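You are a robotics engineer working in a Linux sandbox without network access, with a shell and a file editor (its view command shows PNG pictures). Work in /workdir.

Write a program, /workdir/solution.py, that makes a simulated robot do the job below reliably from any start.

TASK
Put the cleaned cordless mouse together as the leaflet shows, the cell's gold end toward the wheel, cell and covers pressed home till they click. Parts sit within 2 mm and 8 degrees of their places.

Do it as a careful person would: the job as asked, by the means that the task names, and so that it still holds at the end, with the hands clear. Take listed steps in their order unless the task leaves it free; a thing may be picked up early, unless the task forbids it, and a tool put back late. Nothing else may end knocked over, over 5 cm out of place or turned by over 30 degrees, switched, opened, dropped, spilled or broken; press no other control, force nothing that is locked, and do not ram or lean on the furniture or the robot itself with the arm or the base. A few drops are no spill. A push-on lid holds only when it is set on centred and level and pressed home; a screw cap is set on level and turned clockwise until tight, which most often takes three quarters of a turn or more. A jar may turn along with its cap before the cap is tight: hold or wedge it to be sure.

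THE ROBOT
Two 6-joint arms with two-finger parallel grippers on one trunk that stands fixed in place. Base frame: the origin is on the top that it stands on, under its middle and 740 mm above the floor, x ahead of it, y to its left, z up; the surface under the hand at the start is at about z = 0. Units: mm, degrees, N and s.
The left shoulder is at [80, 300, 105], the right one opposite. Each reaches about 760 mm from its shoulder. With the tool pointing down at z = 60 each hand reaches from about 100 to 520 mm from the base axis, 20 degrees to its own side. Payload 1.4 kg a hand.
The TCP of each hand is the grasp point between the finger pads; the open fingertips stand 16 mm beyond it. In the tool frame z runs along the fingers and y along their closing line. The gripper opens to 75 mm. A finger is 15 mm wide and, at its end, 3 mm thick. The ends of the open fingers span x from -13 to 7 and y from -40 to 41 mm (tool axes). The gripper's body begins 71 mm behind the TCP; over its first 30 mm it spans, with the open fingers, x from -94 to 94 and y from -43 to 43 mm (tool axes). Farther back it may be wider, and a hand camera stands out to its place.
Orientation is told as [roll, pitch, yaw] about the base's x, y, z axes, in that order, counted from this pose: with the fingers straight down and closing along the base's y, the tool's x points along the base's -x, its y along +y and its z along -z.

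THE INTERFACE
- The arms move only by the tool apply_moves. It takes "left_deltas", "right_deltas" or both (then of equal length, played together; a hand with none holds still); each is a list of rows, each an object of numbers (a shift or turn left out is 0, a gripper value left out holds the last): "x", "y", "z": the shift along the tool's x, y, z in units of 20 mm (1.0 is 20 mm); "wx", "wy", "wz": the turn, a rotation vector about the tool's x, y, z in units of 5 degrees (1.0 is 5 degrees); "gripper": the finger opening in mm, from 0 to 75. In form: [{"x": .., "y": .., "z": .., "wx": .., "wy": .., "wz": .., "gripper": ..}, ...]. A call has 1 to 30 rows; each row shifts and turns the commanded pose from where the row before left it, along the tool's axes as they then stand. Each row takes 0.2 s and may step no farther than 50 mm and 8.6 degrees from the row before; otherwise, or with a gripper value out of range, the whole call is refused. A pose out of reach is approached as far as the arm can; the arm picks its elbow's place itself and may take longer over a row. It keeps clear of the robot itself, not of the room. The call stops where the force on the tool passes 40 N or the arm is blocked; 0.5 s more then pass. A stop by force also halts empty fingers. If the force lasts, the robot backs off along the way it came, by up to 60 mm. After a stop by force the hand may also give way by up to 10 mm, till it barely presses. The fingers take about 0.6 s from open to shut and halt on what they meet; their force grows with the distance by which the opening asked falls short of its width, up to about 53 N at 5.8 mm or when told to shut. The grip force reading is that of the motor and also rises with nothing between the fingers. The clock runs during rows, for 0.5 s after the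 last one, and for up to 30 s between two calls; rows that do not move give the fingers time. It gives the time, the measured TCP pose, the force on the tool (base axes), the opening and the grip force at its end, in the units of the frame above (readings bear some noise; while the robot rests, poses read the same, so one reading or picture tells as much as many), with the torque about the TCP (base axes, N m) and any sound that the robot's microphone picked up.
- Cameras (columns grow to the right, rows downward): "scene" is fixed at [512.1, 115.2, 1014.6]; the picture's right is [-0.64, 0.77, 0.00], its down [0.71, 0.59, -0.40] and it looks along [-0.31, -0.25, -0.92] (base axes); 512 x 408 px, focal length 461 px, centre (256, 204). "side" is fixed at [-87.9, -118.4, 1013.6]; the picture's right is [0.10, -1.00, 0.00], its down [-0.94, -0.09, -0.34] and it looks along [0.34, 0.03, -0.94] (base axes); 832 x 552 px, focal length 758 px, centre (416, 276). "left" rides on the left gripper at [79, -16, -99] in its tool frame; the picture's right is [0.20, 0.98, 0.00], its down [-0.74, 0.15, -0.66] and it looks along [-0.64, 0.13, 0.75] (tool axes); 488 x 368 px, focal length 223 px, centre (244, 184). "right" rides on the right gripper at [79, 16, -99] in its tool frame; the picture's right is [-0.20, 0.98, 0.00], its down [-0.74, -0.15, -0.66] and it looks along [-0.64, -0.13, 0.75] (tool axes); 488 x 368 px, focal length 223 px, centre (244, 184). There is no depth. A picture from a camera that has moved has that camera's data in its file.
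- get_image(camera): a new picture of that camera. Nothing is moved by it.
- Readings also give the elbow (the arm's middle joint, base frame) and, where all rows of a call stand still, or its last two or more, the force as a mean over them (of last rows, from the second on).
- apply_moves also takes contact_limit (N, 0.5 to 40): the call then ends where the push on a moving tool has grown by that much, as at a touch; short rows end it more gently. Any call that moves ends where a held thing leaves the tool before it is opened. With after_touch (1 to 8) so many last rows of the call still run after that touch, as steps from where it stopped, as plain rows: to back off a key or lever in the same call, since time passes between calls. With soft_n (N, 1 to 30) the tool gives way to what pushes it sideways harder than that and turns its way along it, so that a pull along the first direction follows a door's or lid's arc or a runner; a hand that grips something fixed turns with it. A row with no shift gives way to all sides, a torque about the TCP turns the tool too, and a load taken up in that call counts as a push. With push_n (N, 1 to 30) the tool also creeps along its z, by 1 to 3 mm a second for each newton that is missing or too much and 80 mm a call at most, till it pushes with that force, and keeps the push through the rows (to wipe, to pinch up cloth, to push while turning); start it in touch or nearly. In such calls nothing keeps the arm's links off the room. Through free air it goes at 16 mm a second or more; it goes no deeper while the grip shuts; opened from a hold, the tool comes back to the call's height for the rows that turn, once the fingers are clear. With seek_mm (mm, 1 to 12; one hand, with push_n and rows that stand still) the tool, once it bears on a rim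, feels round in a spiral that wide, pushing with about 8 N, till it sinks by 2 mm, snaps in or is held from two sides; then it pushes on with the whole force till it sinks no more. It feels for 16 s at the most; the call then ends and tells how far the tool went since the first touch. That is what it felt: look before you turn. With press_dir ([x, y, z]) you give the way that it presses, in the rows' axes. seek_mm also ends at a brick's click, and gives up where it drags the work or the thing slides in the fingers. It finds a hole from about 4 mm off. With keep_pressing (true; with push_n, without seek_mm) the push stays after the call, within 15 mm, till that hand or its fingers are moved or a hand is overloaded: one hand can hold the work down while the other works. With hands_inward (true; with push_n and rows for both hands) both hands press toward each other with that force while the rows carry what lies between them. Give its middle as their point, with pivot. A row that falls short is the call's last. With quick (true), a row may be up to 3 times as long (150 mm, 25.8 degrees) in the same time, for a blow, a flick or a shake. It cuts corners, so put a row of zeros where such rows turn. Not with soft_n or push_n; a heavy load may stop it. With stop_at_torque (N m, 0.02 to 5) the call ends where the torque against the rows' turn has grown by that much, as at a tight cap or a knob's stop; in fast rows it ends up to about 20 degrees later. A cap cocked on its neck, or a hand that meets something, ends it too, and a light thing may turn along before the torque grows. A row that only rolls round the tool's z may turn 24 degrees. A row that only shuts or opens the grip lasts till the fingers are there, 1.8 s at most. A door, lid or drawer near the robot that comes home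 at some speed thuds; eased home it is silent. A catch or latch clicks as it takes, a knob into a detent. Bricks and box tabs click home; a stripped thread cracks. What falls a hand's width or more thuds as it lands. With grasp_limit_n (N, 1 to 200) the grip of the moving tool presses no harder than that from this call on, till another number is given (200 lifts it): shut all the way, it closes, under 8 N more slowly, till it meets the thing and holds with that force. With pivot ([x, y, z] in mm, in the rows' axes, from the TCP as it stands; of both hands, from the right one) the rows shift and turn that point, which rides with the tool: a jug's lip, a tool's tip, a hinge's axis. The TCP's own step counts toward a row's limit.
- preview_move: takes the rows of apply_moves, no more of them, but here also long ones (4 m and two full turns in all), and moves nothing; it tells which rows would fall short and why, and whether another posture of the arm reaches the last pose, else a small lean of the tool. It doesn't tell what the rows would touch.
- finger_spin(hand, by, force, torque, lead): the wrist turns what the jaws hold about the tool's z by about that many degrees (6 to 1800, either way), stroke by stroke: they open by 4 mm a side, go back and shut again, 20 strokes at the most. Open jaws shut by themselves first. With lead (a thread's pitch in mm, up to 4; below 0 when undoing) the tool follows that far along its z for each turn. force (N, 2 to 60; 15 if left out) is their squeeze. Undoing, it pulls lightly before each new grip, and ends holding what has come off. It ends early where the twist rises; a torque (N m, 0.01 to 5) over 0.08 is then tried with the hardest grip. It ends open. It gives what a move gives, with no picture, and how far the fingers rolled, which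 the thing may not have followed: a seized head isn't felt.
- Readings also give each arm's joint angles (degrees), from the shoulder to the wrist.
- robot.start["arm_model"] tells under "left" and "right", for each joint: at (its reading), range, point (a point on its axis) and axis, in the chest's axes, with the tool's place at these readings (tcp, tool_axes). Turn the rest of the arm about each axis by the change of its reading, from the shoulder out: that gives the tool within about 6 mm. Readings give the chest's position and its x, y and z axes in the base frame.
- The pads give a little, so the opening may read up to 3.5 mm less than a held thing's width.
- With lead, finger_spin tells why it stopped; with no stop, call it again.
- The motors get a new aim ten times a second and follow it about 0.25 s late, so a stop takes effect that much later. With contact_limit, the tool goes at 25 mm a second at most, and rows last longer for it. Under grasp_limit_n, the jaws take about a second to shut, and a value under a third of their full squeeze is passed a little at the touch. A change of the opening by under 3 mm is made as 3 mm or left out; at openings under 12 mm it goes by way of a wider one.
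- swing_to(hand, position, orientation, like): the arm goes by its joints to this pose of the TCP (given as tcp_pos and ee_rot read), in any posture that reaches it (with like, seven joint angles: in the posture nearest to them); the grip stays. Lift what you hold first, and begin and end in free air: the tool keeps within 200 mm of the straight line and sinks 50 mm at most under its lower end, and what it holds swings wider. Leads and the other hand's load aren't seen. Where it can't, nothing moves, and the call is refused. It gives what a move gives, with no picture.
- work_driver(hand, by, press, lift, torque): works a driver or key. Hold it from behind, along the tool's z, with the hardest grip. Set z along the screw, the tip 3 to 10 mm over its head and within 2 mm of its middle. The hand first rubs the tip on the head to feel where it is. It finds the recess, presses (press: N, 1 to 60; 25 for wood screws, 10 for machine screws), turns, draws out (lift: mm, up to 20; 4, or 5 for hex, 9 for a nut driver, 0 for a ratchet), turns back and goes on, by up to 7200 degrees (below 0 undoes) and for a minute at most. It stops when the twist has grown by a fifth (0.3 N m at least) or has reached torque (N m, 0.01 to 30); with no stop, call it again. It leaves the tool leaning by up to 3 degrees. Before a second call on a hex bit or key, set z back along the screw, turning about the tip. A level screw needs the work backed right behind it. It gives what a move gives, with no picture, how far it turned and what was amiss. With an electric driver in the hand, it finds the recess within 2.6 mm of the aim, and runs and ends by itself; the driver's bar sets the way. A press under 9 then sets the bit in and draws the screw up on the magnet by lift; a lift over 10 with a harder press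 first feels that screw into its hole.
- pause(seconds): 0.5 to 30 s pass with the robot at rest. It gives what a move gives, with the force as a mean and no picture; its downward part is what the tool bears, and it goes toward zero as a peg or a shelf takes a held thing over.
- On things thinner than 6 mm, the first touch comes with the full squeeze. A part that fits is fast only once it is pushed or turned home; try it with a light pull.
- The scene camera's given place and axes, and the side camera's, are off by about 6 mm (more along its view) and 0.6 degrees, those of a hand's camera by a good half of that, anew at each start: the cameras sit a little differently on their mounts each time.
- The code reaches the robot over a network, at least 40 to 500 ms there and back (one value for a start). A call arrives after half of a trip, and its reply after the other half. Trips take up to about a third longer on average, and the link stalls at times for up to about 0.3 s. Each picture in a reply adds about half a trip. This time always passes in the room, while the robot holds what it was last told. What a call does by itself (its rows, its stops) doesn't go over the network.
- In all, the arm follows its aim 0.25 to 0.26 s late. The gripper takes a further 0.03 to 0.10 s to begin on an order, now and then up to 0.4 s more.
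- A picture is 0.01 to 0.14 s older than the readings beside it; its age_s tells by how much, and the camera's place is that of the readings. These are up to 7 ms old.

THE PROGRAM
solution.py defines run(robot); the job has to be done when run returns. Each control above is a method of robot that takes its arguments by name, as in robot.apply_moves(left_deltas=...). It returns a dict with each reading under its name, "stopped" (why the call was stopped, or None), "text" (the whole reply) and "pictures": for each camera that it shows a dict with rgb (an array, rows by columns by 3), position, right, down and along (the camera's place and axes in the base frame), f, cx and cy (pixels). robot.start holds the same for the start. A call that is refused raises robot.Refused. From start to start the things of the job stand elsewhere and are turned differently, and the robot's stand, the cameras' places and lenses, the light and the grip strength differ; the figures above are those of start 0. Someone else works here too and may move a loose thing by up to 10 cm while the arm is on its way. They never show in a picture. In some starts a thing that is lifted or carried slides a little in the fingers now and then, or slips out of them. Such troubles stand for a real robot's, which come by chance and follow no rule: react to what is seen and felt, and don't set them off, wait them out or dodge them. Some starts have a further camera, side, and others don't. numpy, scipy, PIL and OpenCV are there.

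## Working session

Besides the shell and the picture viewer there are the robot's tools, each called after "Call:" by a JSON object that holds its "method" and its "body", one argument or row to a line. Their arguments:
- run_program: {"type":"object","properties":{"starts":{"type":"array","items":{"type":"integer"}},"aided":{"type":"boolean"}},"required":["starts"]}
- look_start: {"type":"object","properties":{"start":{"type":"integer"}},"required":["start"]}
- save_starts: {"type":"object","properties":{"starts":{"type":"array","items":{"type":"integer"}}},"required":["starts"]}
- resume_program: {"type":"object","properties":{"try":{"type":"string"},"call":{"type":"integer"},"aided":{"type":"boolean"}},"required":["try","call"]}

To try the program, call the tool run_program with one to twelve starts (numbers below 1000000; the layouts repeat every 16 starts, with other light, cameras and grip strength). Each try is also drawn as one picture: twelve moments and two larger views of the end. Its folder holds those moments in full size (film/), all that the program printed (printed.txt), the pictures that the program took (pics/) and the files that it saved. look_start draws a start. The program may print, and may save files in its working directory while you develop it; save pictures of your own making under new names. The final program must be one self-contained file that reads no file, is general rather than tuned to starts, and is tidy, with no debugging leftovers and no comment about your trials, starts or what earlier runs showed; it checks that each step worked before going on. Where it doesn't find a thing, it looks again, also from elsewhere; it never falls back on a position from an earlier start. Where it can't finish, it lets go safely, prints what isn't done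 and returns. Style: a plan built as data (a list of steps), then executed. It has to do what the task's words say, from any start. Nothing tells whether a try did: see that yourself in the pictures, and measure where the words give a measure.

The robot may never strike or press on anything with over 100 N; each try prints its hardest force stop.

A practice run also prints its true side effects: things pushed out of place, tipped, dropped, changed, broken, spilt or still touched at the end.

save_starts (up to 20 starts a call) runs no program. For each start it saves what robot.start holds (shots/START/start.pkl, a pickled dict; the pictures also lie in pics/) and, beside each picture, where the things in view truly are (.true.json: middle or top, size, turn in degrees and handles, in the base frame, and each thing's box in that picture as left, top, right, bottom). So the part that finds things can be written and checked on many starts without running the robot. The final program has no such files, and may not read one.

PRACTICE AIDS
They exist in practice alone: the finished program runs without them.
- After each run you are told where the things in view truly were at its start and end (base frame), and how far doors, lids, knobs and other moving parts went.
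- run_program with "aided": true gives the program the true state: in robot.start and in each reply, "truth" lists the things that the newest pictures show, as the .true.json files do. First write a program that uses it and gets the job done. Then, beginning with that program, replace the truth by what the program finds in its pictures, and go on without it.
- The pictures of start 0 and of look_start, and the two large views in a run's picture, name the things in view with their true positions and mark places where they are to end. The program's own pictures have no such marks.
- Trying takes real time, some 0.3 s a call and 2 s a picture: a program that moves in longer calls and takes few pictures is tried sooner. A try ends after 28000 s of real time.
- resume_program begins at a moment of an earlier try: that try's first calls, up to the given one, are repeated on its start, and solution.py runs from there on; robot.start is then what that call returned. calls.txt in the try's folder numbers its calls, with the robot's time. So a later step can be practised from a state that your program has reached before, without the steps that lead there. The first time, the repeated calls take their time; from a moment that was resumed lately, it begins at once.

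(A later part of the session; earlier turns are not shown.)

View /workdir/w/a.png

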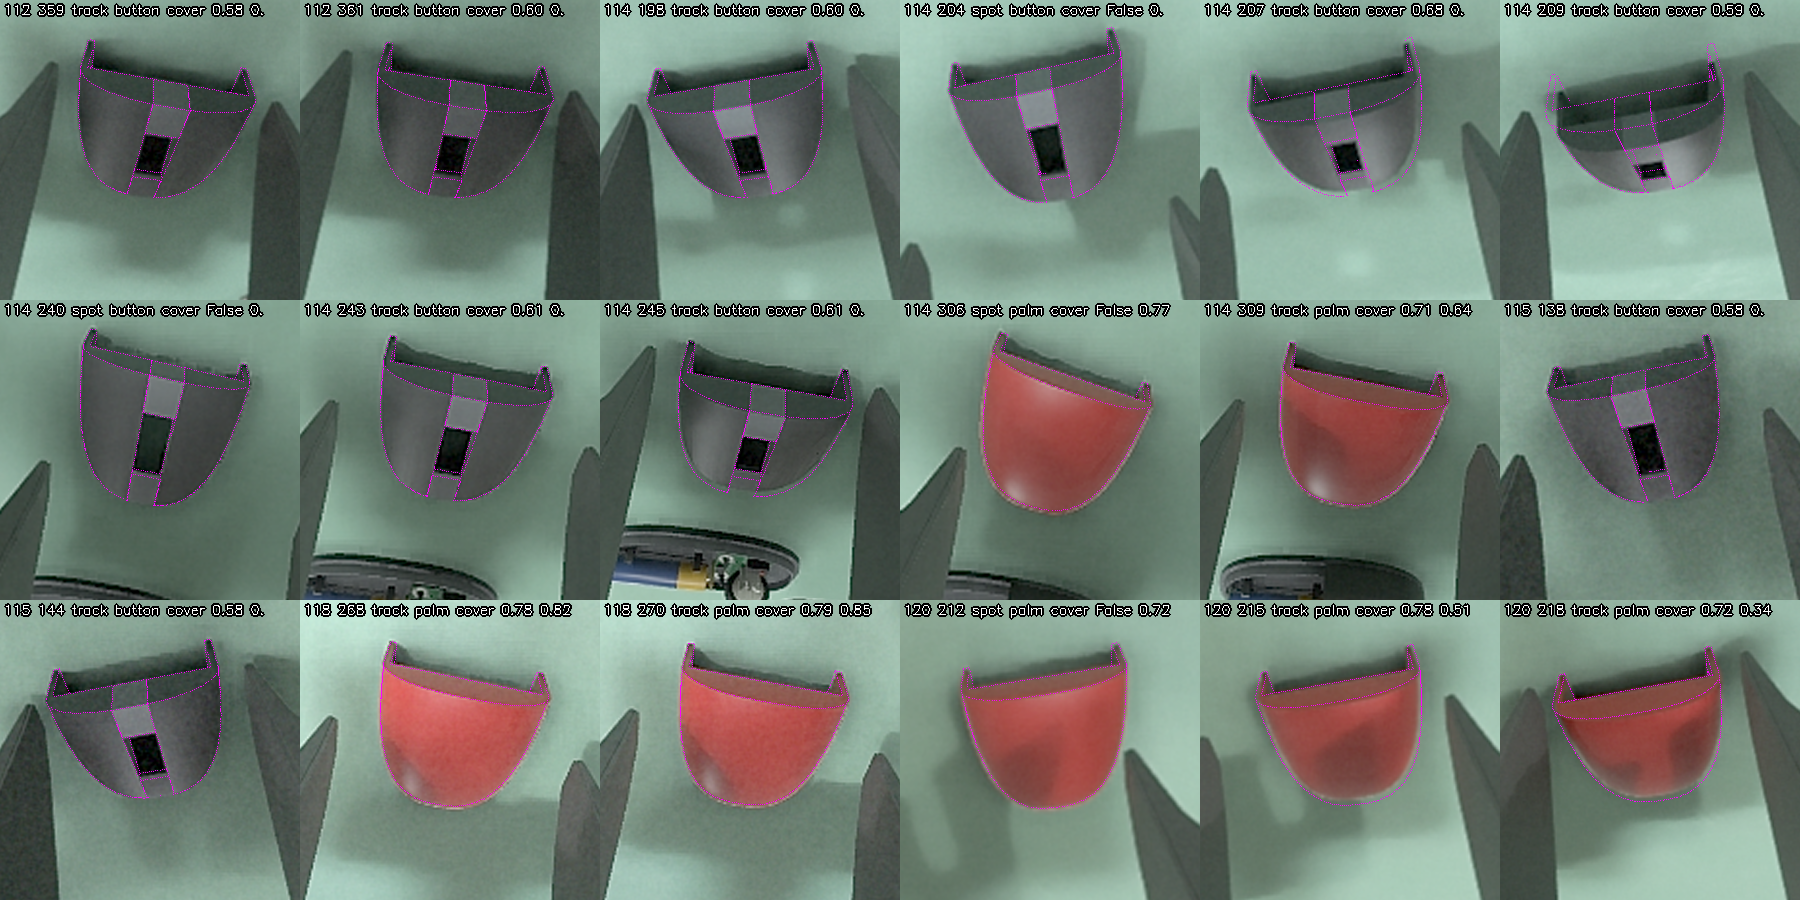

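```bash
cd /workdir/dev; wc -l p*.py; cat build.sh; cat p1_geometry.py
```

```text
   91 p1_geometry.py
  225 p2_models.py
  312 p3_vision.py
  313 p4_arm.py
  740 p5_job.py
   36 p9_dev.py
 1717 total
#!/bin/bash
cd /workdir/dev; cat p1_geometry.py p2_models.py p3_vision.py p4_arm.py p5_job.py p9_dev.py > ../solution.py; python3 -m py_compile ../solution.py && rm -rf ../__pycache__; wc -l ../solution.py; date
"""Puts a cordless mouse together: board, wheel, cell, button cover and palm cover into the shell.

The scene camera tells roughly where the parts lie. A hand's camera then fits a model of each part
to its picture, and the arm is corrected until the part in the fingers is over its seat. Lengths
are in mm, angles in degrees, forces in N.
"""
import itertools
from collections import Counter, namedtuple
from dataclasses import dataclass, replace

import cv2
import numpy as np
from scipy.spatial import ConvexHull, cKDTree
from scipy.spatial.transform import Rotation


class Trouble(Exception):
    """A step went wrong in a way that another attempt may put right."""


# ---------------------------------------------------------------- poses (4 x 4 matrices)

def pose(rotation=np.eye(3), position=(0, 0, 0)):
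    matrix = np.eye(4)
    matrix[:3, :3], matrix[:3, 3] = rotation, position
    return matrix


def turn(x=0, y=0, z=0):
    """The pose that is turned by this rotation vector."""
    return pose(cv2.Rodrigues(np.radians(np.array([x, y, z], float)))[0])


def shift(x=0, y=0, z=0):
    return pose(position=(x, y, z))


def flat(x, y, z, yaw):
    return shift(x, y, z) @ turn(z=yaw)


def inverse(matrix):
    return pose(matrix[:3, :3].T, -matrix[:3, :3].T @ matrix[:3, 3])


def apply(matrix, points):
    return np.asarray(points, float) @ matrix[:3, :3].T + matrix[:3, 3]


def twist(step):
    return shift(*step[:3]) @ turn(*step[3:])


def untwist(matrix):
    return np.r_[matrix[:3, 3], Rotation.from_matrix(matrix[:3, :3]).as_rotvec(degrees=True)]


def gap(start, end):
    """Shift and rotation vector from one pose to another, along the base's axes."""
    return np.r_[end[:3, 3] - start[:3, 3], untwist(end @ inverse(start))[3:]]


def yaw_of(matrix):
    return np.degrees(np.arctan2(matrix[1, 0] - matrix[0, 1], matrix[0, 0] + matrix[1, 1]))


def pitch_of(tool):
    """By how much a hand is tipped about its fingers' closing line; the camera's side up is positive."""
    return np.degrees(np.arctan2(tool[2, 0], -tool[2, 2]))


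def levelled(place):
    return flat(*place[:3, 3], yaw_of(place))


def wrap(angle):
    return (angle + 180) % 360 - 180


def length(vectors):
    return np.linalg.norm(vectors, axis=-1)


def unit(vectors):
    return vectors / np.maximum(length(vectors), 1e-9)[..., None]


def lattice(*axes):
    return np.stack(np.meshgrid(*axes), -1).astype(float)
```

```bash
cd /workdir/dev; cat p2_*.py
```

```text
# ---------------------------------------------------------------- shapes

TABLE, SHELL, BLACK, FINGER, WHITE, CIRCUIT, GOLD, BLUE, RED, STEEL, GREY, BRIGHT, SHADE = STUFFS = range(13)


class Model:
    """A solid made of convex pieces, each given as (corners, stuff)."""

    def __init__(self, pieces):
        self.pieces = pieces
        points, planes, edges, owners = [], [], [], []
        for number, (corners, _) in enumerate(pieces):
            hull = ConvexHull(corners)
            faces, face = np.unique(hull.equations.round(4), axis=0, return_inverse=True)
            face = face.ravel() + len(planes)
            for i, (triangle, beside) in enumerate(zip(hull.simplices + len(points), hull.neighbors)):
                edges += [(triangle[k - 1], triangle[k - 2], face[i], face[j])
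                          for k, j in enumerate(beside) if j > i and face[i] != face[j]]
            owners += [number] * len(faces)
            points += list(hull.points)
            planes += list(faces)
        self.points, self.planes, self.edges, self.owners = map(np.array, (points, planes, edges, owners))
        self.stuffs = np.array([stuff for _, stuff in pieces])
        self.sharp = (self.planes[self.edges[:, 2], :3] * self.planes[self.edges[:, 3], :3]).sum(1) < 0.85

    def heights(self, eye):
        """How far the eye stands in front of each face."""
        return self.planes[:, :3] @ eye + self.planes[:, 3]

    def cast(self, eye, rays):
        """For each ray, one over the depth at which it meets the solid (0: never) and the stuff there."""
        heights = self.heights(eye)
        heights[abs(heights) < 1e-6] = -1e-6
        scaled = (-self.planes[:, :3] / heights[:, None]).astype(np.float32)
        entry, leave = np.zeros((2, len(self.pieces), len(rays)), np.float32)
        for bound, faces, extreme in ((entry, heights > 0, np.minimum), (leave, heights < 0, np.maximum)):
            pieces, first = np.unique(self.owners[faces], return_index=True)
            bound[pieces] = extreme.reduceat(rays.astype(np.float32) @ scaled[faces].T, first, axis=1).T
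        nearness = np.where(entry > np.maximum(leave, 0), entry, 0)
        return nearness.max(0), self.stuffs[nearness.argmax(0)]


def box(xs, ys, zs):
    return list(itertools.product(xs, ys, zs))


def lathe(axis, profile, at=(0, 0, 0), sides=24):
    """A round solid about the x, y or z axis, from pairs of radius and place along that axis."""
    angles = np.linspace(0, 2 * np.pi, sides, endpoint=False)
    ring = np.c_[np.cos(angles), np.sin(angles)]
    return np.vstack([np.insert(radius * ring, axis, along, axis=1) for radius, along in profile]) + at


def outline(inset, z, count=49):
    """The mouse's oval outline; the first half of its points goes round the front."""
    angles = np.linspace(0, 2 * np.pi, count)
    ring = np.c_[np.cos(angles), np.sin(angles)]
    ring /= (abs(ring) ** 2.6).sum(1, keepdims=True) ** (1 / 2.6)
    return np.c_[ring * (27 - inset, 54 - inset), np.full(count, z)]


def wall(corners, sections, stuff):
    rings = [outline(inset, z) for inset, z in corners]
    return [(np.vstack([ring[k:k + 2] for ring in rings]), stuff) for k in range(sections)]


def mirrored(pieces):
    return pieces + [(np.multiply(corners, (-1, 1, 1)), stuff) for corners, stuff in pieces]


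def moved(pieces, place):
    return [(apply(place, corners), stuff) for corners, stuff in pieces]


def shell_pieces():
    return [(np.vstack([outline(1, 0), outline(0, 1.5), outline(0, 5)]), SHELL),
            *wall([(2.5, 4.9), (4.5, 9.9), (4.65, 9.9), (4.65, 4.9)], 48, SHELL),
            *mirrored([(lathe(2, [(1.5, 1), (1.5, 9.5), (0.5, 12.2)], (10, 12, 0), 12), SHELL),
                       (box((7.55, 10), (-5, -1), (5, 15.3)), SHELL),
                       (box((7.55, 10), (-40, -36), (5, 15.3)), SHELL)]),
            (box((-4.5, 4.5), (6, 7), (5, 18.9)), GOLD),
            (box((-4.5, 4.5), (-48.3, -47.5), (5, 18.9)), STEEL),
            (box((11.9, 18.1), (-8.8, -7.4), (5, 5.1)), WHITE),
            (box((14.3, 15.7), (-11.2, -5), (5, 5.1)), WHITE),
            (box((12, 17.8), (-31.8, -29), (5, 5.1)), WHITE)]


def board_pieces():
    horns = [(box((4.6, 7.9), (inner, outer), (11.9, 13.7)) + box((6, 7.9), (flare, outer), (16,)), WHITE)
             for inner, flare, outer in ((2.05, 0, -1.5), (5.95, 8, 9.5))]
    return [(box((-15, 15), (-15, 15), (0, 1.45)), CIRCUIT),
            (box((-4, 4), (-14, -9.2), (1.45, 3.6)), BLACK),
            *mirrored([(lathe(2, [(4.3, 1.45), (4.3, 1.5)], (10, -10, 0)), WHITE),
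                       (lathe(2, [(2.15, 1.45), (2.15, 1.55)], (10, -10, 0)), CIRCUIT),
                       (box((4.6, 7.9), (-1.5, 9.5), (1.45, 11.9)), WHITE), *horns,
                       (box((9.35, 14.5), (1, 13), (1.45, 7.2)), BLACK),
                       (box((10.8, 13.2), (8.8, 10.4), (7.2, 7.9)), RED)])]


def wheel_pieces():
    return [(lathe(0, [(10.8, -3.5), (12, -2), (12, 2), (10.8, 3.5)], sides=36), BLACK),
            (lathe(0, [(8.5, -3.6), (8.5, 3.6)]), WHITE),
            (lathe(0, [(1.5, -8.5), (1.5, 8.5)], sides=16), WHITE)]


def cell_pieces():
    return [(lathe(1, [(7.15, -25), (7.15, 9.2)], sides=32), BLUE),
            (lathe(1, [(7.15, 9.2), (7.15, 24)], sides=32), GOLD),
            (lathe(1, [(2.4, 24), (2.4, 25.2)], sides=16), STEEL)]


def button_cover_pieces():
    def half_width(y):
        return 27 * (1 - (y / 54) ** 2.6) ** (1 / 2.6)

    def roof(x, y):
        ridge = (12.8 + 2.2 * y / 54) * (1 - y / 54)
        return x, y, 16.6 + ridge * max(1 - (abs(x) / half_width(y)) ** 2.44, 0) ** 0.48

    rows = 54 * np.sin(np.linspace(0, 1.44, 13))
    button = [roof(5.3 + (half_width(y) - 5.3) * part, y)
              for y in rows for part in (0, 0.3, 0.55, 0.72, 0.85, 0.94, 0.985, 1)]
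    strips = [([roof(x, y) for x in (-5.3, 5.3) for y in ends] + box((-5.3, 5.3), ends, (16.6,)), GREY)
              for ends in ((0, 13), (39.5, 53.6))]
    pieces = (wall([(0, 0), (2, 0), (0, 16.6), (2, 16.6)], 24, BLACK) + strips
              + mirrored([(button + box((5.3,), rows, (16.6,)), BLACK)]))
    return moved(pieces, shift(y=-26.9))


def palm_cover_pieces():
    rim = outline(0, 0)[:25]
    lengthwise = (rim[:, 1] / 54) ** 2
    dome = [np.c_[rim[:, :2] * size, 17 + 12.1 * ((1 - lengthwise) * (1 - size ** 2.74) ** 0.55
                                                  + lengthwise * (1 - size ** 3.3) ** 0.58)]
            for size in (1, 0.985, 0.95, 0.89, 0.8, 0.68, 0.52, 0.3, 0)]
    pieces = wall([(0, 0), (2, 0), (0, 17), (2, 17)], 24, RED) + [(np.vstack(dome), RED)]
    return moved(pieces, flat(0, 26.9, 0, 180))


def finger_model(opening, last=-56):
    """Both fingers in the tool's frame, from their tips back to the given z."""
    sections = [box((-3.5, 5.7), (0.1, 2.3), (14.9,)), box((-5.8, 6.7), (0.1, 2.8), (13.4,)),
                box((-17.5, 6.7), (0.1, 5.1), (0.2,)), box((-29, 6.7), (0.9, 7.4), (-12.7,)),
                box((-17.6 + 0.9 * last, 6.7), (0.1 - 0.06 * last, 2.1 - 0.42 * last), (last,))]
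    finger = moved([(sum(sections[:4], []), FINGER), (sum(sections[3:], []), FINGER)], shift(y=opening / 2))
    return Model(finger + [(corners * (1, -1, 1), stuff) for corners, stuff in finger])


DOWN = np.diag([-1.0, 1.0, -1.0, 1.0])   # the tool with its fingers straight down
FINGERTIPS = np.array([1.0, 0.0, 15.0])  # the middle of the fingers' end in the tool's frame
LEAFLET = Model([(box((0, 193), (-210, 210), (0,)) + box((135,), (-210, 210), (265,)), WHITE)])

# A way to hold a part: the camera toward its nose (side 1) or tail (-1), the hand tipped about the
# fingers' closing line by pitch, and that line turned out of square by slant.
Way = namedtuple('Way', 'arm side pitch slant')


@dataclass(eq=False)
class Part:
    """A part as it lies on the table. The fingers close along its x axis; its nose is at +y."""
    name: str
    model: Model
    rest: float                     # height of its origin over the table
    seats: list                     # its poses in the shell, any of which will do
    grip: tuple                     # where the fingertips go
    width: float                    # between the fingers
    squeeze: float
    way_in: tuple = ()              # stations down to the seat: offset along y, height, allowed error
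    pitches: tuple = (-11, 0, 11)   # the hand's least, best and greatest pitch at the seat
    view: float = 0                 # how much better its seat is seen from the nose than from the tail
    slants: tuple = (0,)            # how far out of square it may be taken, if only to be laid elsewhere
    slack: float = 13               # by how much the fingers open to let it go
    thumb: float = None             # if it clicks home: the fingers' opening for pressing on its top
    spin: int = None                # the axis about which it looks the same
    hollow: bool = False            # whether it roofs the table under it over

    def __post_init__(self):
        self.clicks = self.thumb is not None
        low, high = self.model.points.min(0), self.model.points.max(0)
        self.top, self.bounds = high[2], Model([(box(*zip(low, high)), BLACK)])
        footprint = ConvexHull(self.model.points[:, :2])
        self.radius, self.rim = np.sqrt(footprint.volume / np.pi), self.model.points[footprint.vertices] * (1, 1, 0)
        shade = [(np.vstack([self.rim * (0.94, 0.94, 0) + (0, 0, z) for z in (0, 0.05)]), SHADE)]
        self.lying = Model(self.model.pieces + shade) if self.hollow else self.model
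        rays = lattice(np.arange(-60, 60), np.arange(-60, 60), [-1000]).reshape(-1, 3)
        nearness, stuffs = self.model.cast(np.array([0, 0, 1000]), rays)
        self.mix = np.bincount(stuffs[nearness > 0], minlength=len(STUFFS)) / (nearness > 0).sum()

    def spread(self, *values):
        """Uncertainties of its pose, less the turn that cannot be seen."""
        return np.where(np.arange(-3, 3) == (np.nan if self.spin is None else self.spin), 0.01, values)

    def hold(self, way):
        """The tool's pose in the part's frame."""
        slope = np.sin(np.radians(way.pitch))
        lead = max(12 * slope, 6 * slope) * way.side
        return (flat(*self.grip, way.slant) @ flat(0, lead, 5.5 * abs(slope), -90 * way.side)
                @ DOWN @ turn(y=way.pitch) @ shift(*-FINGERTIPS))

    def opening(self, way):
        """How far the fingers open to come down round the part."""
        slant = np.radians(abs(way.slant))
        return min(75, (self.width + 14 * np.sin(slant)) / np.cos(slant) + 17)

    def on_table(self, place):
        return flat(*place[:2, 3], self.rest, yaw_of(place))


MOUSE = Part('mouse', Model(shell_pieces()), 0, [], (0, -4, 2), 54, 20, slants=(0, 20, -20))
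BOARD = Part('board', Model(board_pieces()), 0, [shift(0, 22, 5)], (0, 4, 11.5), 15.8, 18,
             ((2.2, 21, 1.2), (0.6, 10.5, 0.6)), (-11, 10, 21), view=-6, slants=(0, 18, -18))
WHEEL = Part('wheel', Model(wheel_pieces()), 12, [flat(0, 26, 18.5, yaw) for yaw in (0, 180)], (0, 0, 4.8), 7, 18,
             ((0, 18.5, 0.7),), (-11, 10, 21), slants=(0, 20, -20), spin=0)
CELL = Part('cell', Model(cell_pieces()), 7.25, [shift(0, -20.8, 13)], (0, 0, -3.8), 14.5, 30,
            ((0, 17, 0.6),), (-6, 19, 21), view=6, slants=(0, 20, -20, 40, -40), thumb=0, spin=1)
BUTTON_COVER = Part('button cover', Model(button_cover_pieces()), 0, [shift(0, 27, 5)], (0, -15, 7), 54, 25,
                    ((0, 26, 2.5), (0.2, 9, 0.7)), view=-40, slants=(0, 22, -22), thumb=22, hollow=True)
PALM_COVER = Part('palm cover', Model(palm_cover_pieces()), 0, [shift(0, -27, 5)], (0, 15, 7), 54, 25,
                  ((-4, 33, 2), (-1, 9, 0.7)), view=40, slants=(0, 22, -22), thumb=22, hollow=True)
# A wheel that has fallen over leans on its axle. It is taken by its rim and tipped upright.
FALLEN_WHEEL = Part('wheel', Model(moved(wheel_pieces(), turn(x=28) @ turn(y=-90))), 8.2,
                    [flat(0, 26, 18.5, yaw) @ turn(x=90 - 28) for yaw in (90, -90)], (0, 0, -6), 24, 18,
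                    ((0, 18.5, 0.7),), (-36, 28, 36), slack=7)
PARTS = (MOUSE, BOARD, WHEEL, CELL, BUTTON_COVER, PALM_COVER)
OTHER_LIES = (FALLEN_WHEEL,)
```

```bash
cd /workdir/dev; cat p3_*.py
```

```text
# ---------------------------------------------------------------- seeing

# Each stuff's tone: brightness, red over green and blue over green, as logarithms relative to the
# table in the same picture. Rows: stuff, mean tone, spread.
TONES = [(TABLE, (-.3, 0, -.01), (.42, .06, .05)), (SHELL, (-.8, .23, .15), (.45, .09, .07)),
         (SHELL, (-2, .17, .1), (.5, .12, .1)), (BLACK, (-1.15, .21, .11), (.4, .11, .09)),
         (BLACK, (-2.2, .15, .05), (.5, .15, .13)), (FINGER, (-1.35, .18, .06), (.38, .11, .08)),
         (WHITE, (0, .26, .08), (.45, .09, .07)), (WHITE, (-.8, .22, .03), (.35, .08, .06)),
         (CIRCUIT, (-.85, -.12, -.12), (.4, .2, .14)), (CIRCUIT, (-1.9, -.25, -.22), (.5, .2, .15)),
         (GOLD, (-.6, .47, -.7), (.6, .15, .3)), (GOLD, (-1.9, .2, -.6), (.4, .2, .3)),
         (BLUE, (-1.3, -.06, .6), (.8, .2, .25)), (RED, (-.8, 1.25, .08), (.6, .45, .13)),
         (STEEL, (-.5, .24, .1), (.7, .12, .12)), (GREY, (-.65, .23, .15), (.45, .09, .07)),
         (BRIGHT, (0, .2, .1), (.4, .5, .4)), (SHADE, (-1.5, .1, -.02), (.8, .2, .1))]
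COLOURS = np.array([(118, 160, 136), (72, 77, 77), (45, 49, 47), (36, 42, 37), (170, 175, 160), (50, 80, 58),
                    (150, 126, 45), (33, 50, 85), (140, 40, 37), (105, 108, 100), (78, 84, 83),
                    (140, 160, 145), (45, 58, 48)], float)
SHADES = np.array([(1 / 3, 1, 0), (1 / 3, -1, -1.5), (1 / 3, 0, 1.5)])  # colour to lightness and two hues
LOOKS = COLOURS / COLOURS[TABLE] @ SHADES
BLUR = 0.4  # pixels by which an outline may look wider or narrower than it is
WORK_X, WORK_Y = np.arange(-20, 560, 2.0), np.arange(-490, 490, 2.0)  # the stretch of table that is searched


@dataclass(eq=False)
class Body:
    """A model at a pose, with the pose that is expected of it and by how much it may differ."""
    model: Model
    pose: np.ndarray
    spread: np.ndarray = None
    expected: np.ndarray = None
    fit: float = 0.0        # the share of its edges that the picture bears out


Match = namedtuple('Match', 'score body part')
NO_MATCH = Match(0.0, None, None)


def best_of(matches):
    return max(matches, key=lambda match: match.score, default=NO_MATCH)


class Shot:
    """A picture, its camera's pose, and the known bodies that stand in the way."""

    def __init__(self, picture, camera=None, blockers=(), background=TABLE):
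        self.rgb = picture['rgb'].astype(np.float32)
        self.focal, self.centre = picture['f'], np.array([picture['cx'], picture['cy']]) - 0.5
        self.camera = self.told_camera(picture) if camera is None else camera
        self.blockers, self.background = list(blockers), background
        self.table = self.table_colour()
        self.agreement = self.agreements(cv2.GaussianBlur(self.rgb, (0, 0), 0.6))
        grey = cv2.GaussianBlur(self.rgb.mean(2), (0, 0), 0.7)
        contrast = abs(grey / (cv2.medianBlur(grey.astype(np.uint8), 25) + 1.0) - 1)
        self.occupied = np.maximum(1 - self.agreement[TABLE], np.clip(5 * contrast - 0.5, 0, 1)).astype(np.float32)
        self.shades = ((self.rgb + 4) / self.table @ SHADES).astype(np.float32)
        self.visible = np.ones(self.rgb.shape[:2], np.float32)
        for body in blockers:
            self.hide(body)

    @staticmethod
    def told_camera(picture):
        axes = np.array([picture['right'], picture['down'], picture['along']]).T
        return pose(Rotation.from_matrix(axes).as_matrix(), picture['position'])

    def table_colour(self):
        colours = cv2.blur(self.rgb, (5, 5))[::3, ::3].reshape(-1, 3) + 4
        red, blue = np.log(colours[:, ::2] / colours[:, 1:2]).T
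        green = colours[(red < -0.17) & (red > -0.8) & (blue < 0.1) & (blue > -0.5) & (colours[:, 1] > 60)]
        if len(green) < 50:
            raise Trouble('the table is not in view')
        low, high = np.percentile(green[:, 1], [50, 90])
        return np.median(green[(green[:, 1] >= low) & (green[:, 1] <= high)], axis=0)

    def tones(self, colours):
        red, green, blue = np.moveaxis(np.log((np.maximum(colours, 0) + 4) / self.table), -1, 0)
        return np.stack([(red + green + blue) / 3, red - green, blue - green], -1)

    def agreements(self, colours):
        """For each stuff, from 0 to 1, how well the colours agree with it."""
        tones = self.tones(colours)
        misfit = np.full((len(STUFFS),) + tones.shape[:-1], np.inf, np.float32)
        for stuff, mean, spread in TONES:
            misfit[stuff] = np.minimum(misfit[stuff], (((tones - mean) / spread) ** 2).sum(-1))
        return 1 / (1 + (np.maximum(misfit - 0.6 * misfit[:BRIGHT].min(0), 0) / 6) ** 2)

    def hide(self, body):
        for corners, _ in body.model.pieces:
            corners = apply(inverse(self.camera) @ body.pose, corners)
            if corners[:, 2].min() > 5:
                hull = cv2.convexHull(self.pixels(corners).round().astype(np.int32))
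                cv2.fillConvexPoly(self.visible, hull, 0)

    def pixels(self, points):
        """Where points, given in the camera's frame, show in the picture."""
        return self.centre + self.focal * points[..., :2] / np.maximum(points[..., 2:], 1)

    def read(self, layer, points):
        """The values of a layer of the picture at a grid of points in the base frame."""
        pixels = self.pixels(apply(inverse(self.camera), points))
        return cv2.remap(layer, pixels.astype(np.float32), None, cv2.INTER_LINEAR)

    def cast(self, bodies, pixels):
        rays = np.c_[(pixels - self.centre) / self.focal, np.ones(len(pixels))]
        nearness, stuffs = np.zeros(len(rays)), np.full(len(rays), self.background)
        for body in bodies:
            camera = inverse(body.pose) @ self.camera
            near, stuff = body.model.cast(camera[:3, 3], rays @ camera[:3, :3].T)
            nearness, stuffs = np.maximum(nearness, near), np.where(near > nearness, stuff, stuffs)
        return nearness, stuffs

    def slide(self, body, reach, others=()):
        """Shifts a body across the view, by up to reach, to where its colours agree best with the
        picture and the table shows all round it. Gives the agreement, from 0 to 1."""
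        seen = inverse(self.camera) @ body.pose
        corners = self.pixels(apply(seen, body.model.points))
        step = max(np.ptp(corners, axis=0).max() / 44, 0.4)
        size = (np.ptp(corners, axis=0) / step).astype(int) + 9
        origin = corners.min(0) - 4 * step
        grid = origin + step * lattice(range(size[0]), range(size[1]))
        nearness, stuffs = (layer.reshape(size[::-1]) for layer in self.cast([body], grid.reshape(-1, 2)))
        inside = nearness > 0
        around = (cv2.dilate(inside.astype(np.uint8), np.ones((7, 7))) > 0) & ~inside
        if others:
            near, stuff = (layer.reshape(size[::-1]) for layer in self.cast(others, grid.reshape(-1, 2)))
            inside, stuffs = inside & (near < nearness), np.where(near > nearness, stuff, stuffs)
        weights = np.where(inside, np.bincount(stuffs[inside], minlength=len(STUFFS))[stuffs] + 4.0, np.inf) ** -0.5
        weights = 0.65 * weights / max(weights.sum(), 1e-6) + 0.35 * around / max(around.sum(), 1)

        cells = int(reach * self.focal / max(seen[2, 3], 30) / step)
        window = origin + step * lattice(range(-cells, size[0] + cells), range(-cells, size[1] + cells))

        def correlate(layer, mask):
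            layer = cv2.remap(layer, window.astype(np.float32), None, cv2.INTER_LINEAR)
            return cv2.matchTemplate(layer, mask.astype(np.float32), cv2.TM_CCORR)

        shown = correlate(self.visible, weights)
        agreed = sum(correlate(self.agreement[stuff] * self.visible, weights * (stuffs == stuff))
                     for stuff in np.unique(stuffs)) / (0.85 * shown + 0.15)
        area = (inside | around) / max((inside | around).sum(), 1)
        look = cv2.GaussianBlur(LOOKS[stuffs], (0, 0), 0.5 / step)
        look -= (look * area[..., None]).sum((0, 1))
        shades, shown = self.shades * self.visible[..., None], correlate(self.visible, area) + 1e-3
        variance = correlate((self.shades * shades).sum(2), area) + correlate(self.visible, area * (look ** 2).sum(2))
        covariance = correlate(shades, look * area[..., None])
        for k in range(3):
            seen_sum, look_sum = correlate(shades[..., k], area), correlate(self.visible, area * look[..., k])
            variance -= (seen_sum ** 2 + look_sum ** 2) / shown
            covariance -= seen_sum * look_sum / shown
        alike = 2 * covariance / (variance + 0.003)
        scores = (agreed + alike) / 2
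        _, best, _, at = cv2.minMaxLoc(scores)
        offset = (np.array(at) - cells) * step * seen[2, 3] / self.focal
        body.pose = shift(*self.camera[:3, :2] @ offset) @ body.pose
        return best

    def edges(self, body, scene, creases):
        """Points on the body's edges that should show: in its own frame, as pixels, the way across
        the edge, the stuffs on the two sides, and the side (1, -1 or 0) on which the surface falls away."""
        model, seen = body.model, inverse(self.camera) @ body.pose
        one, other = (model.heights(inverse(seen)[:3, 3]) > 0)[model.edges[:, 2:].T]
        ends = model.points[model.edges[(one != other) | (one & other & model.sharp & creases), :2]]
        lines = np.diff(self.pixels(apply(seen, ends)), axis=1)[:, 0]
        reached = np.cumsum(length(lines))
        stops = np.arange(0.5, reached[-1], max(1, reached[-1] / 2500))
        which = np.searchsorted(reached, stops)
        left = ((reached[which] - stops) / length(lines)[which])[:, None]
        points = ends[which, 0] * left + ends[which, 1] * (1 - left)
        pixels, depth = self.pixels(apply(seen, points)), apply(seen, points)[:, 2]
        across = unit(lines[which, ::-1] * (1, -1))
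        nearness, stuffs = (layer.reshape(4, -1) for layer in self.cast(
            scene, np.vstack([pixels + offset * across for offset in (-0.03, 0.03, -0.8, 0.8)])))
        depths = 1 / np.maximum(nearness[:2], 1e-6)
        bend = abs(nearness[2:].sum(0) - nearness[:2].sum(0)) * depth * self.focal
        outward = np.sign(depths[1] - depths[0]) * (np.ptp(depths, axis=0) > 0.7)
        real = (stuffs[0] != stuffs[1]) | creases & ((outward != 0) | (bend > 0.4))
        real &= ~np.isin(stuffs[:2], (TABLE, SHADE)).all(0)
        keep = (real & (depths.max(0) > depth - 0.3) & (stuffs[:2] == stuffs[2:]).all(0)
                & (pixels > 3).all(1) & (pixels < np.subtract(self.rgb.shape[1::-1], 4)).all(1))
        return points[keep], pixels[keep], across[keep], stuffs[:2, keep], outward[keep]

    def offsets(self, pixels, across, stuffs, reach):
        """How far across each expected edge the picture has one between those stuffs, and how surely."""
        offsets = np.arange(-4 * reach - 8, 4 * reach + 9) / 4
        line = pixels[:, None] + across[:, None] * offsets[:, None]
        colours = sum(cv2.remap(self.rgb, (line + side * across[:, None, ::-1] * (1, -1)).astype(np.float32),
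                                None, cv2.INTER_CUBIC, borderMode=cv2.BORDER_REPLICATE)
                      for side in (-0.7, 0, 0.7)) / 3
        rows, offsets = np.arange(len(pixels)), offsets[8:-8]
        before, after = self.agreements(colours)[stuffs, rows]
        agreed = np.maximum(before[:, :-16], before[:, 3:-13]) * np.maximum(after[:, 16:], after[:, 13:-3])
        change = colours[:, 10:-6] - colours[:, 6:-10]
        contrast, strength = COLOURS[stuffs[1]] - COLOURS[stuffs[0]], length(change)
        faint = length(contrast) < 40
        right_way = faint[:, None] | ((unit(change) * unit(contrast)[:, None]).sum(-1) > -0.1)
        peaks = strength * right_way * (strength >= np.roll(strength, 1, 1)) * (strength > np.roll(strength, -1, 1))
        best = 1 + (np.sqrt(peaks) * agreed * np.exp(-(offsets / reach) ** 2 * 0.8))[:, 1:-1].argmax(1)
        left, middle, right = (strength[rows, best + k] for k in (-1, 0, 1))
        found = offsets[best] + np.clip(0.5 * (left - right) / np.minimum(left - 2 * middle + right, -1e-6), -1, 1) / 4
        return found, np.clip((peaks[rows, best] - 5) / 25, 0, 1) * agreed[rows, best] * np.where(faint, 0.5, 1), faint

    def fit(self, bodies, reaches=(4, 3, 2, 1.5, 1.5)):
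        """Adjusts the bodies' poses until their edges lie on the picture's."""
        for body in bodies:
            body.expected = body.pose if body.expected is None else body.expected
        for reach, body in itertools.product(reaches, bodies):
            points, pixels, across, stuffs, outward = self.edges(body, bodies + self.blockers, reach < 3)
            if len(points) < 12:
                body.fit = 0.0
                continue
            found, sure, faint = self.offsets(pixels, across, stuffs, reach)
            seen = inverse(self.camera) @ body.pose
            spots = apply(seen, points)
            slope = np.c_[across, -(across * spots[:, :2]).sum(1) / spots[:, 2]] * self.focal / spots[:, 2:]
            slope = slope @ seen[:3, :3]
            slopes = np.c_[slope, np.radians(np.cross(points, slope)), outward]
            prior, back = np.r_[body.spread, BLUR] ** -2.0, np.r_[untwist(inverse(body.pose) @ body.expected), 0]
            step = np.zeros(7)
            for scale in np.maximum(0.3, reach / 3 * 0.7 ** np.arange(6)):
                weights = sure / (1 + ((found - slopes @ step) / scale) ** 2) ** 2 / scale ** 2 / 3
                information = slopes.T @ (slopes * weights[:, None]) + np.diag(prior)
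                step = np.linalg.solve(information, slopes.T @ (weights * found) + prior * back)
            body.pose = body.pose @ twist(step[:6])
            borne_out = (abs(found - slopes @ step) < 0.7) & (sure > 0.1)
            body.fit = (borne_out & ~faint).sum() / ((~faint).sum() + 5)

    def spots(self, part, count):
        """The places on the table that look most like a lone thing of the part's size and colours."""
        grid = lattice(WORK_X, WORK_Y, [part.rest + part.top / 2])[:, :, 0]
        size = part.radius / (WORK_X[1] - WORK_X[0])
        radii = length(lattice(*[np.arange(-int(2.2 * size), int(2.2 * size) + 1)] * 2)) / size

        def mean(layer, region):
            return cv2.filter2D(self.read(layer * self.occupied * self.visible, grid), -1, region / region.sum())

        scores = sum(share * np.minimum(mean(self.agreement[stuff], radii < 0.9) / share ** 0.5, 1)
                     for stuff, share in enumerate(part.mix) if share > 0.02)
        scores = scores - 1.2 * mean(1, (radii > 1.5) & (radii < 2.2))
        scores = cv2.GaussianBlur(scores, (0, 0), 0.2 * size)
        peaks = (scores == cv2.dilate(scores, np.ones((int(size) * 2 + 1,) * 2))) & (scores > 0.1)
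        return grid[peaks][np.argsort(-scores[peaks])[:count], :2]

    def find(self, part, spots, tilt=2):
        """The best match for the part lying at one of these spots."""
        trials = []
        for x, y in spots:
            bodies = [Body(part.lying, flat(x, y, part.rest, yaw)) for yaw in range(0, 360, 15)]
            scores = np.array([self.slide(body, 8 + part.radius / 2) for body in bodies])
            peaks = (scores >= np.roll(scores, 1)) & (scores >= np.roll(scores, -1))
            trials += [Match(scores[k], bodies[k], part) for k in np.flatnonzero(peaks)]
        least = max(best_of(trials).score - 0.15, 0.45)
        return best_of(self.refine(part, trial.body, part.spread(8, 8, 5, tilt, tilt, 10), (4, 3, 2, 1.5, 1.5))
                       for trial in sorted(trials, key=lambda trial: -trial.score)[:5] if trial.score > least)

    def find_near(self, part, place):
        """The best match for the part lying at about this pose."""
        bodies = [Body(part.lying, place @ turn(z=yaw)) for yaw in (-15, -7, 0, 7, 15)]
        body = max(bodies, key=lambda body: self.slide(body, 35))
        return self.refine(part, body, part.spread(8, 8, 8, 3, 3, 10), (6, 4, 3, 2, 1.5, 1.5))

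    def refine(self, part, body, spread, reaches):
        """Fits a body that lies on the right line of sight, from several depths if the camera is near."""
        sight, best = body.pose[:3, 3] - self.camera[:3, 3], NO_MATCH
        resting = shift(*sight * (part.rest - body.pose[2, 3]) / sight[2]) @ body.pose
        for depth in (0, -11, 11, -22) if length(sight) < 400 else (0,):
            trial = Body(part.lying, shift(*unit(sight) * depth) @ resting, spread)
            self.slide(trial, 5)
            self.fit([trial], reaches)
            best = best_of([best, Match(self.rate(trial), trial, part)])
            if best.score > 0.76:
                break
        return best

    def rate(self, body, others=()):
        """How well the picture bears out a fitted body's colours and edges, from 0 to 1."""
        return 0.7 * self.slide(body, 0, others) + 0.3 * body.fit

    def absorb(self, body):
        """Wherever a known body shows as it should, it counts from now on as bare table."""
        corners = self.pixels(apply(inverse(self.camera) @ body.pose, body.model.points))
        low, high = np.clip([corners.min(0), corners.max(0) + 2], 0, self.rgb.shape[1::-1]).astype(int)
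        pixels = lattice(range(low[0], high[0]), range(low[1], high[1])).reshape(-1, 2)
        stuffs, (columns, rows) = self.cast([body], pixels)[1], pixels.astype(int).T
        borne_out = np.zeros_like(self.visible)
        borne_out[rows, columns] = self.agreement[stuffs, rows, columns] * (stuffs != TABLE)
        borne_out = cv2.morphologyEx(borne_out, cv2.MORPH_CLOSE, np.ones((3, 3)))
        self.agreement *= 1 - 0.7 * borne_out
        self.agreement[TABLE] = np.maximum(self.agreement[TABLE], borne_out)
        self.occupied *= 1 - borne_out
        self.shades += 0.7 * borne_out[..., None] * (LOOKS[TABLE] - self.shades).astype(np.float32)
        self.blockers.append(body)


def find_leaflet(shot):
    """The leaflet's stand, found by its foot and its lower sides: a list of that body, or an empty one."""
    def edge_points(inset):
        up = np.linspace(15, 110, 6)
        foot = [(inset * 0.45 if inset > 0 else inset, y, max(inset, 0) * 0.89) for y in np.linspace(-195, 195, 22)]
        return np.array(foot + [(0.45 * s, side * (210 - inset), 0.89 * s) for s in up for side in (-1, 1)])

    paper = cv2.dilate(shot.agreement[WHITE] * (1 - shot.agreement[TABLE]), np.ones((3, 3)))

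    def search(xs, ys, yaws, inset):
        places = lattice(xs, ys, [0]).reshape(-1, 1, 3)
        scores = [sum(shot.read(layer, places + apply(turn(z=yaw), edge_points(side * inset))).mean(1)
                      for layer, side in ((paper, 1), (shot.agreement[TABLE], -1))) / 2 for yaw in yaws]
        k, i = np.unravel_index(np.argmax(scores), np.shape(scores))
        return scores[k][i], places[i, 0, 0], places[i, 0, 1], yaws[k]

    _, x, y, yaw = search(np.arange(320, 700, 10), np.arange(-420, 420, 14), np.arange(-48, 49, 4), 14)
    score, x, y, yaw = search(x + np.arange(-20, 21, 2), y + np.arange(-20, 21, 3), yaw + np.arange(-5, 6), 4)
    return [Body(LEAFLET, flat(x, y, 0, yaw))] if score > 0.7 else []
```

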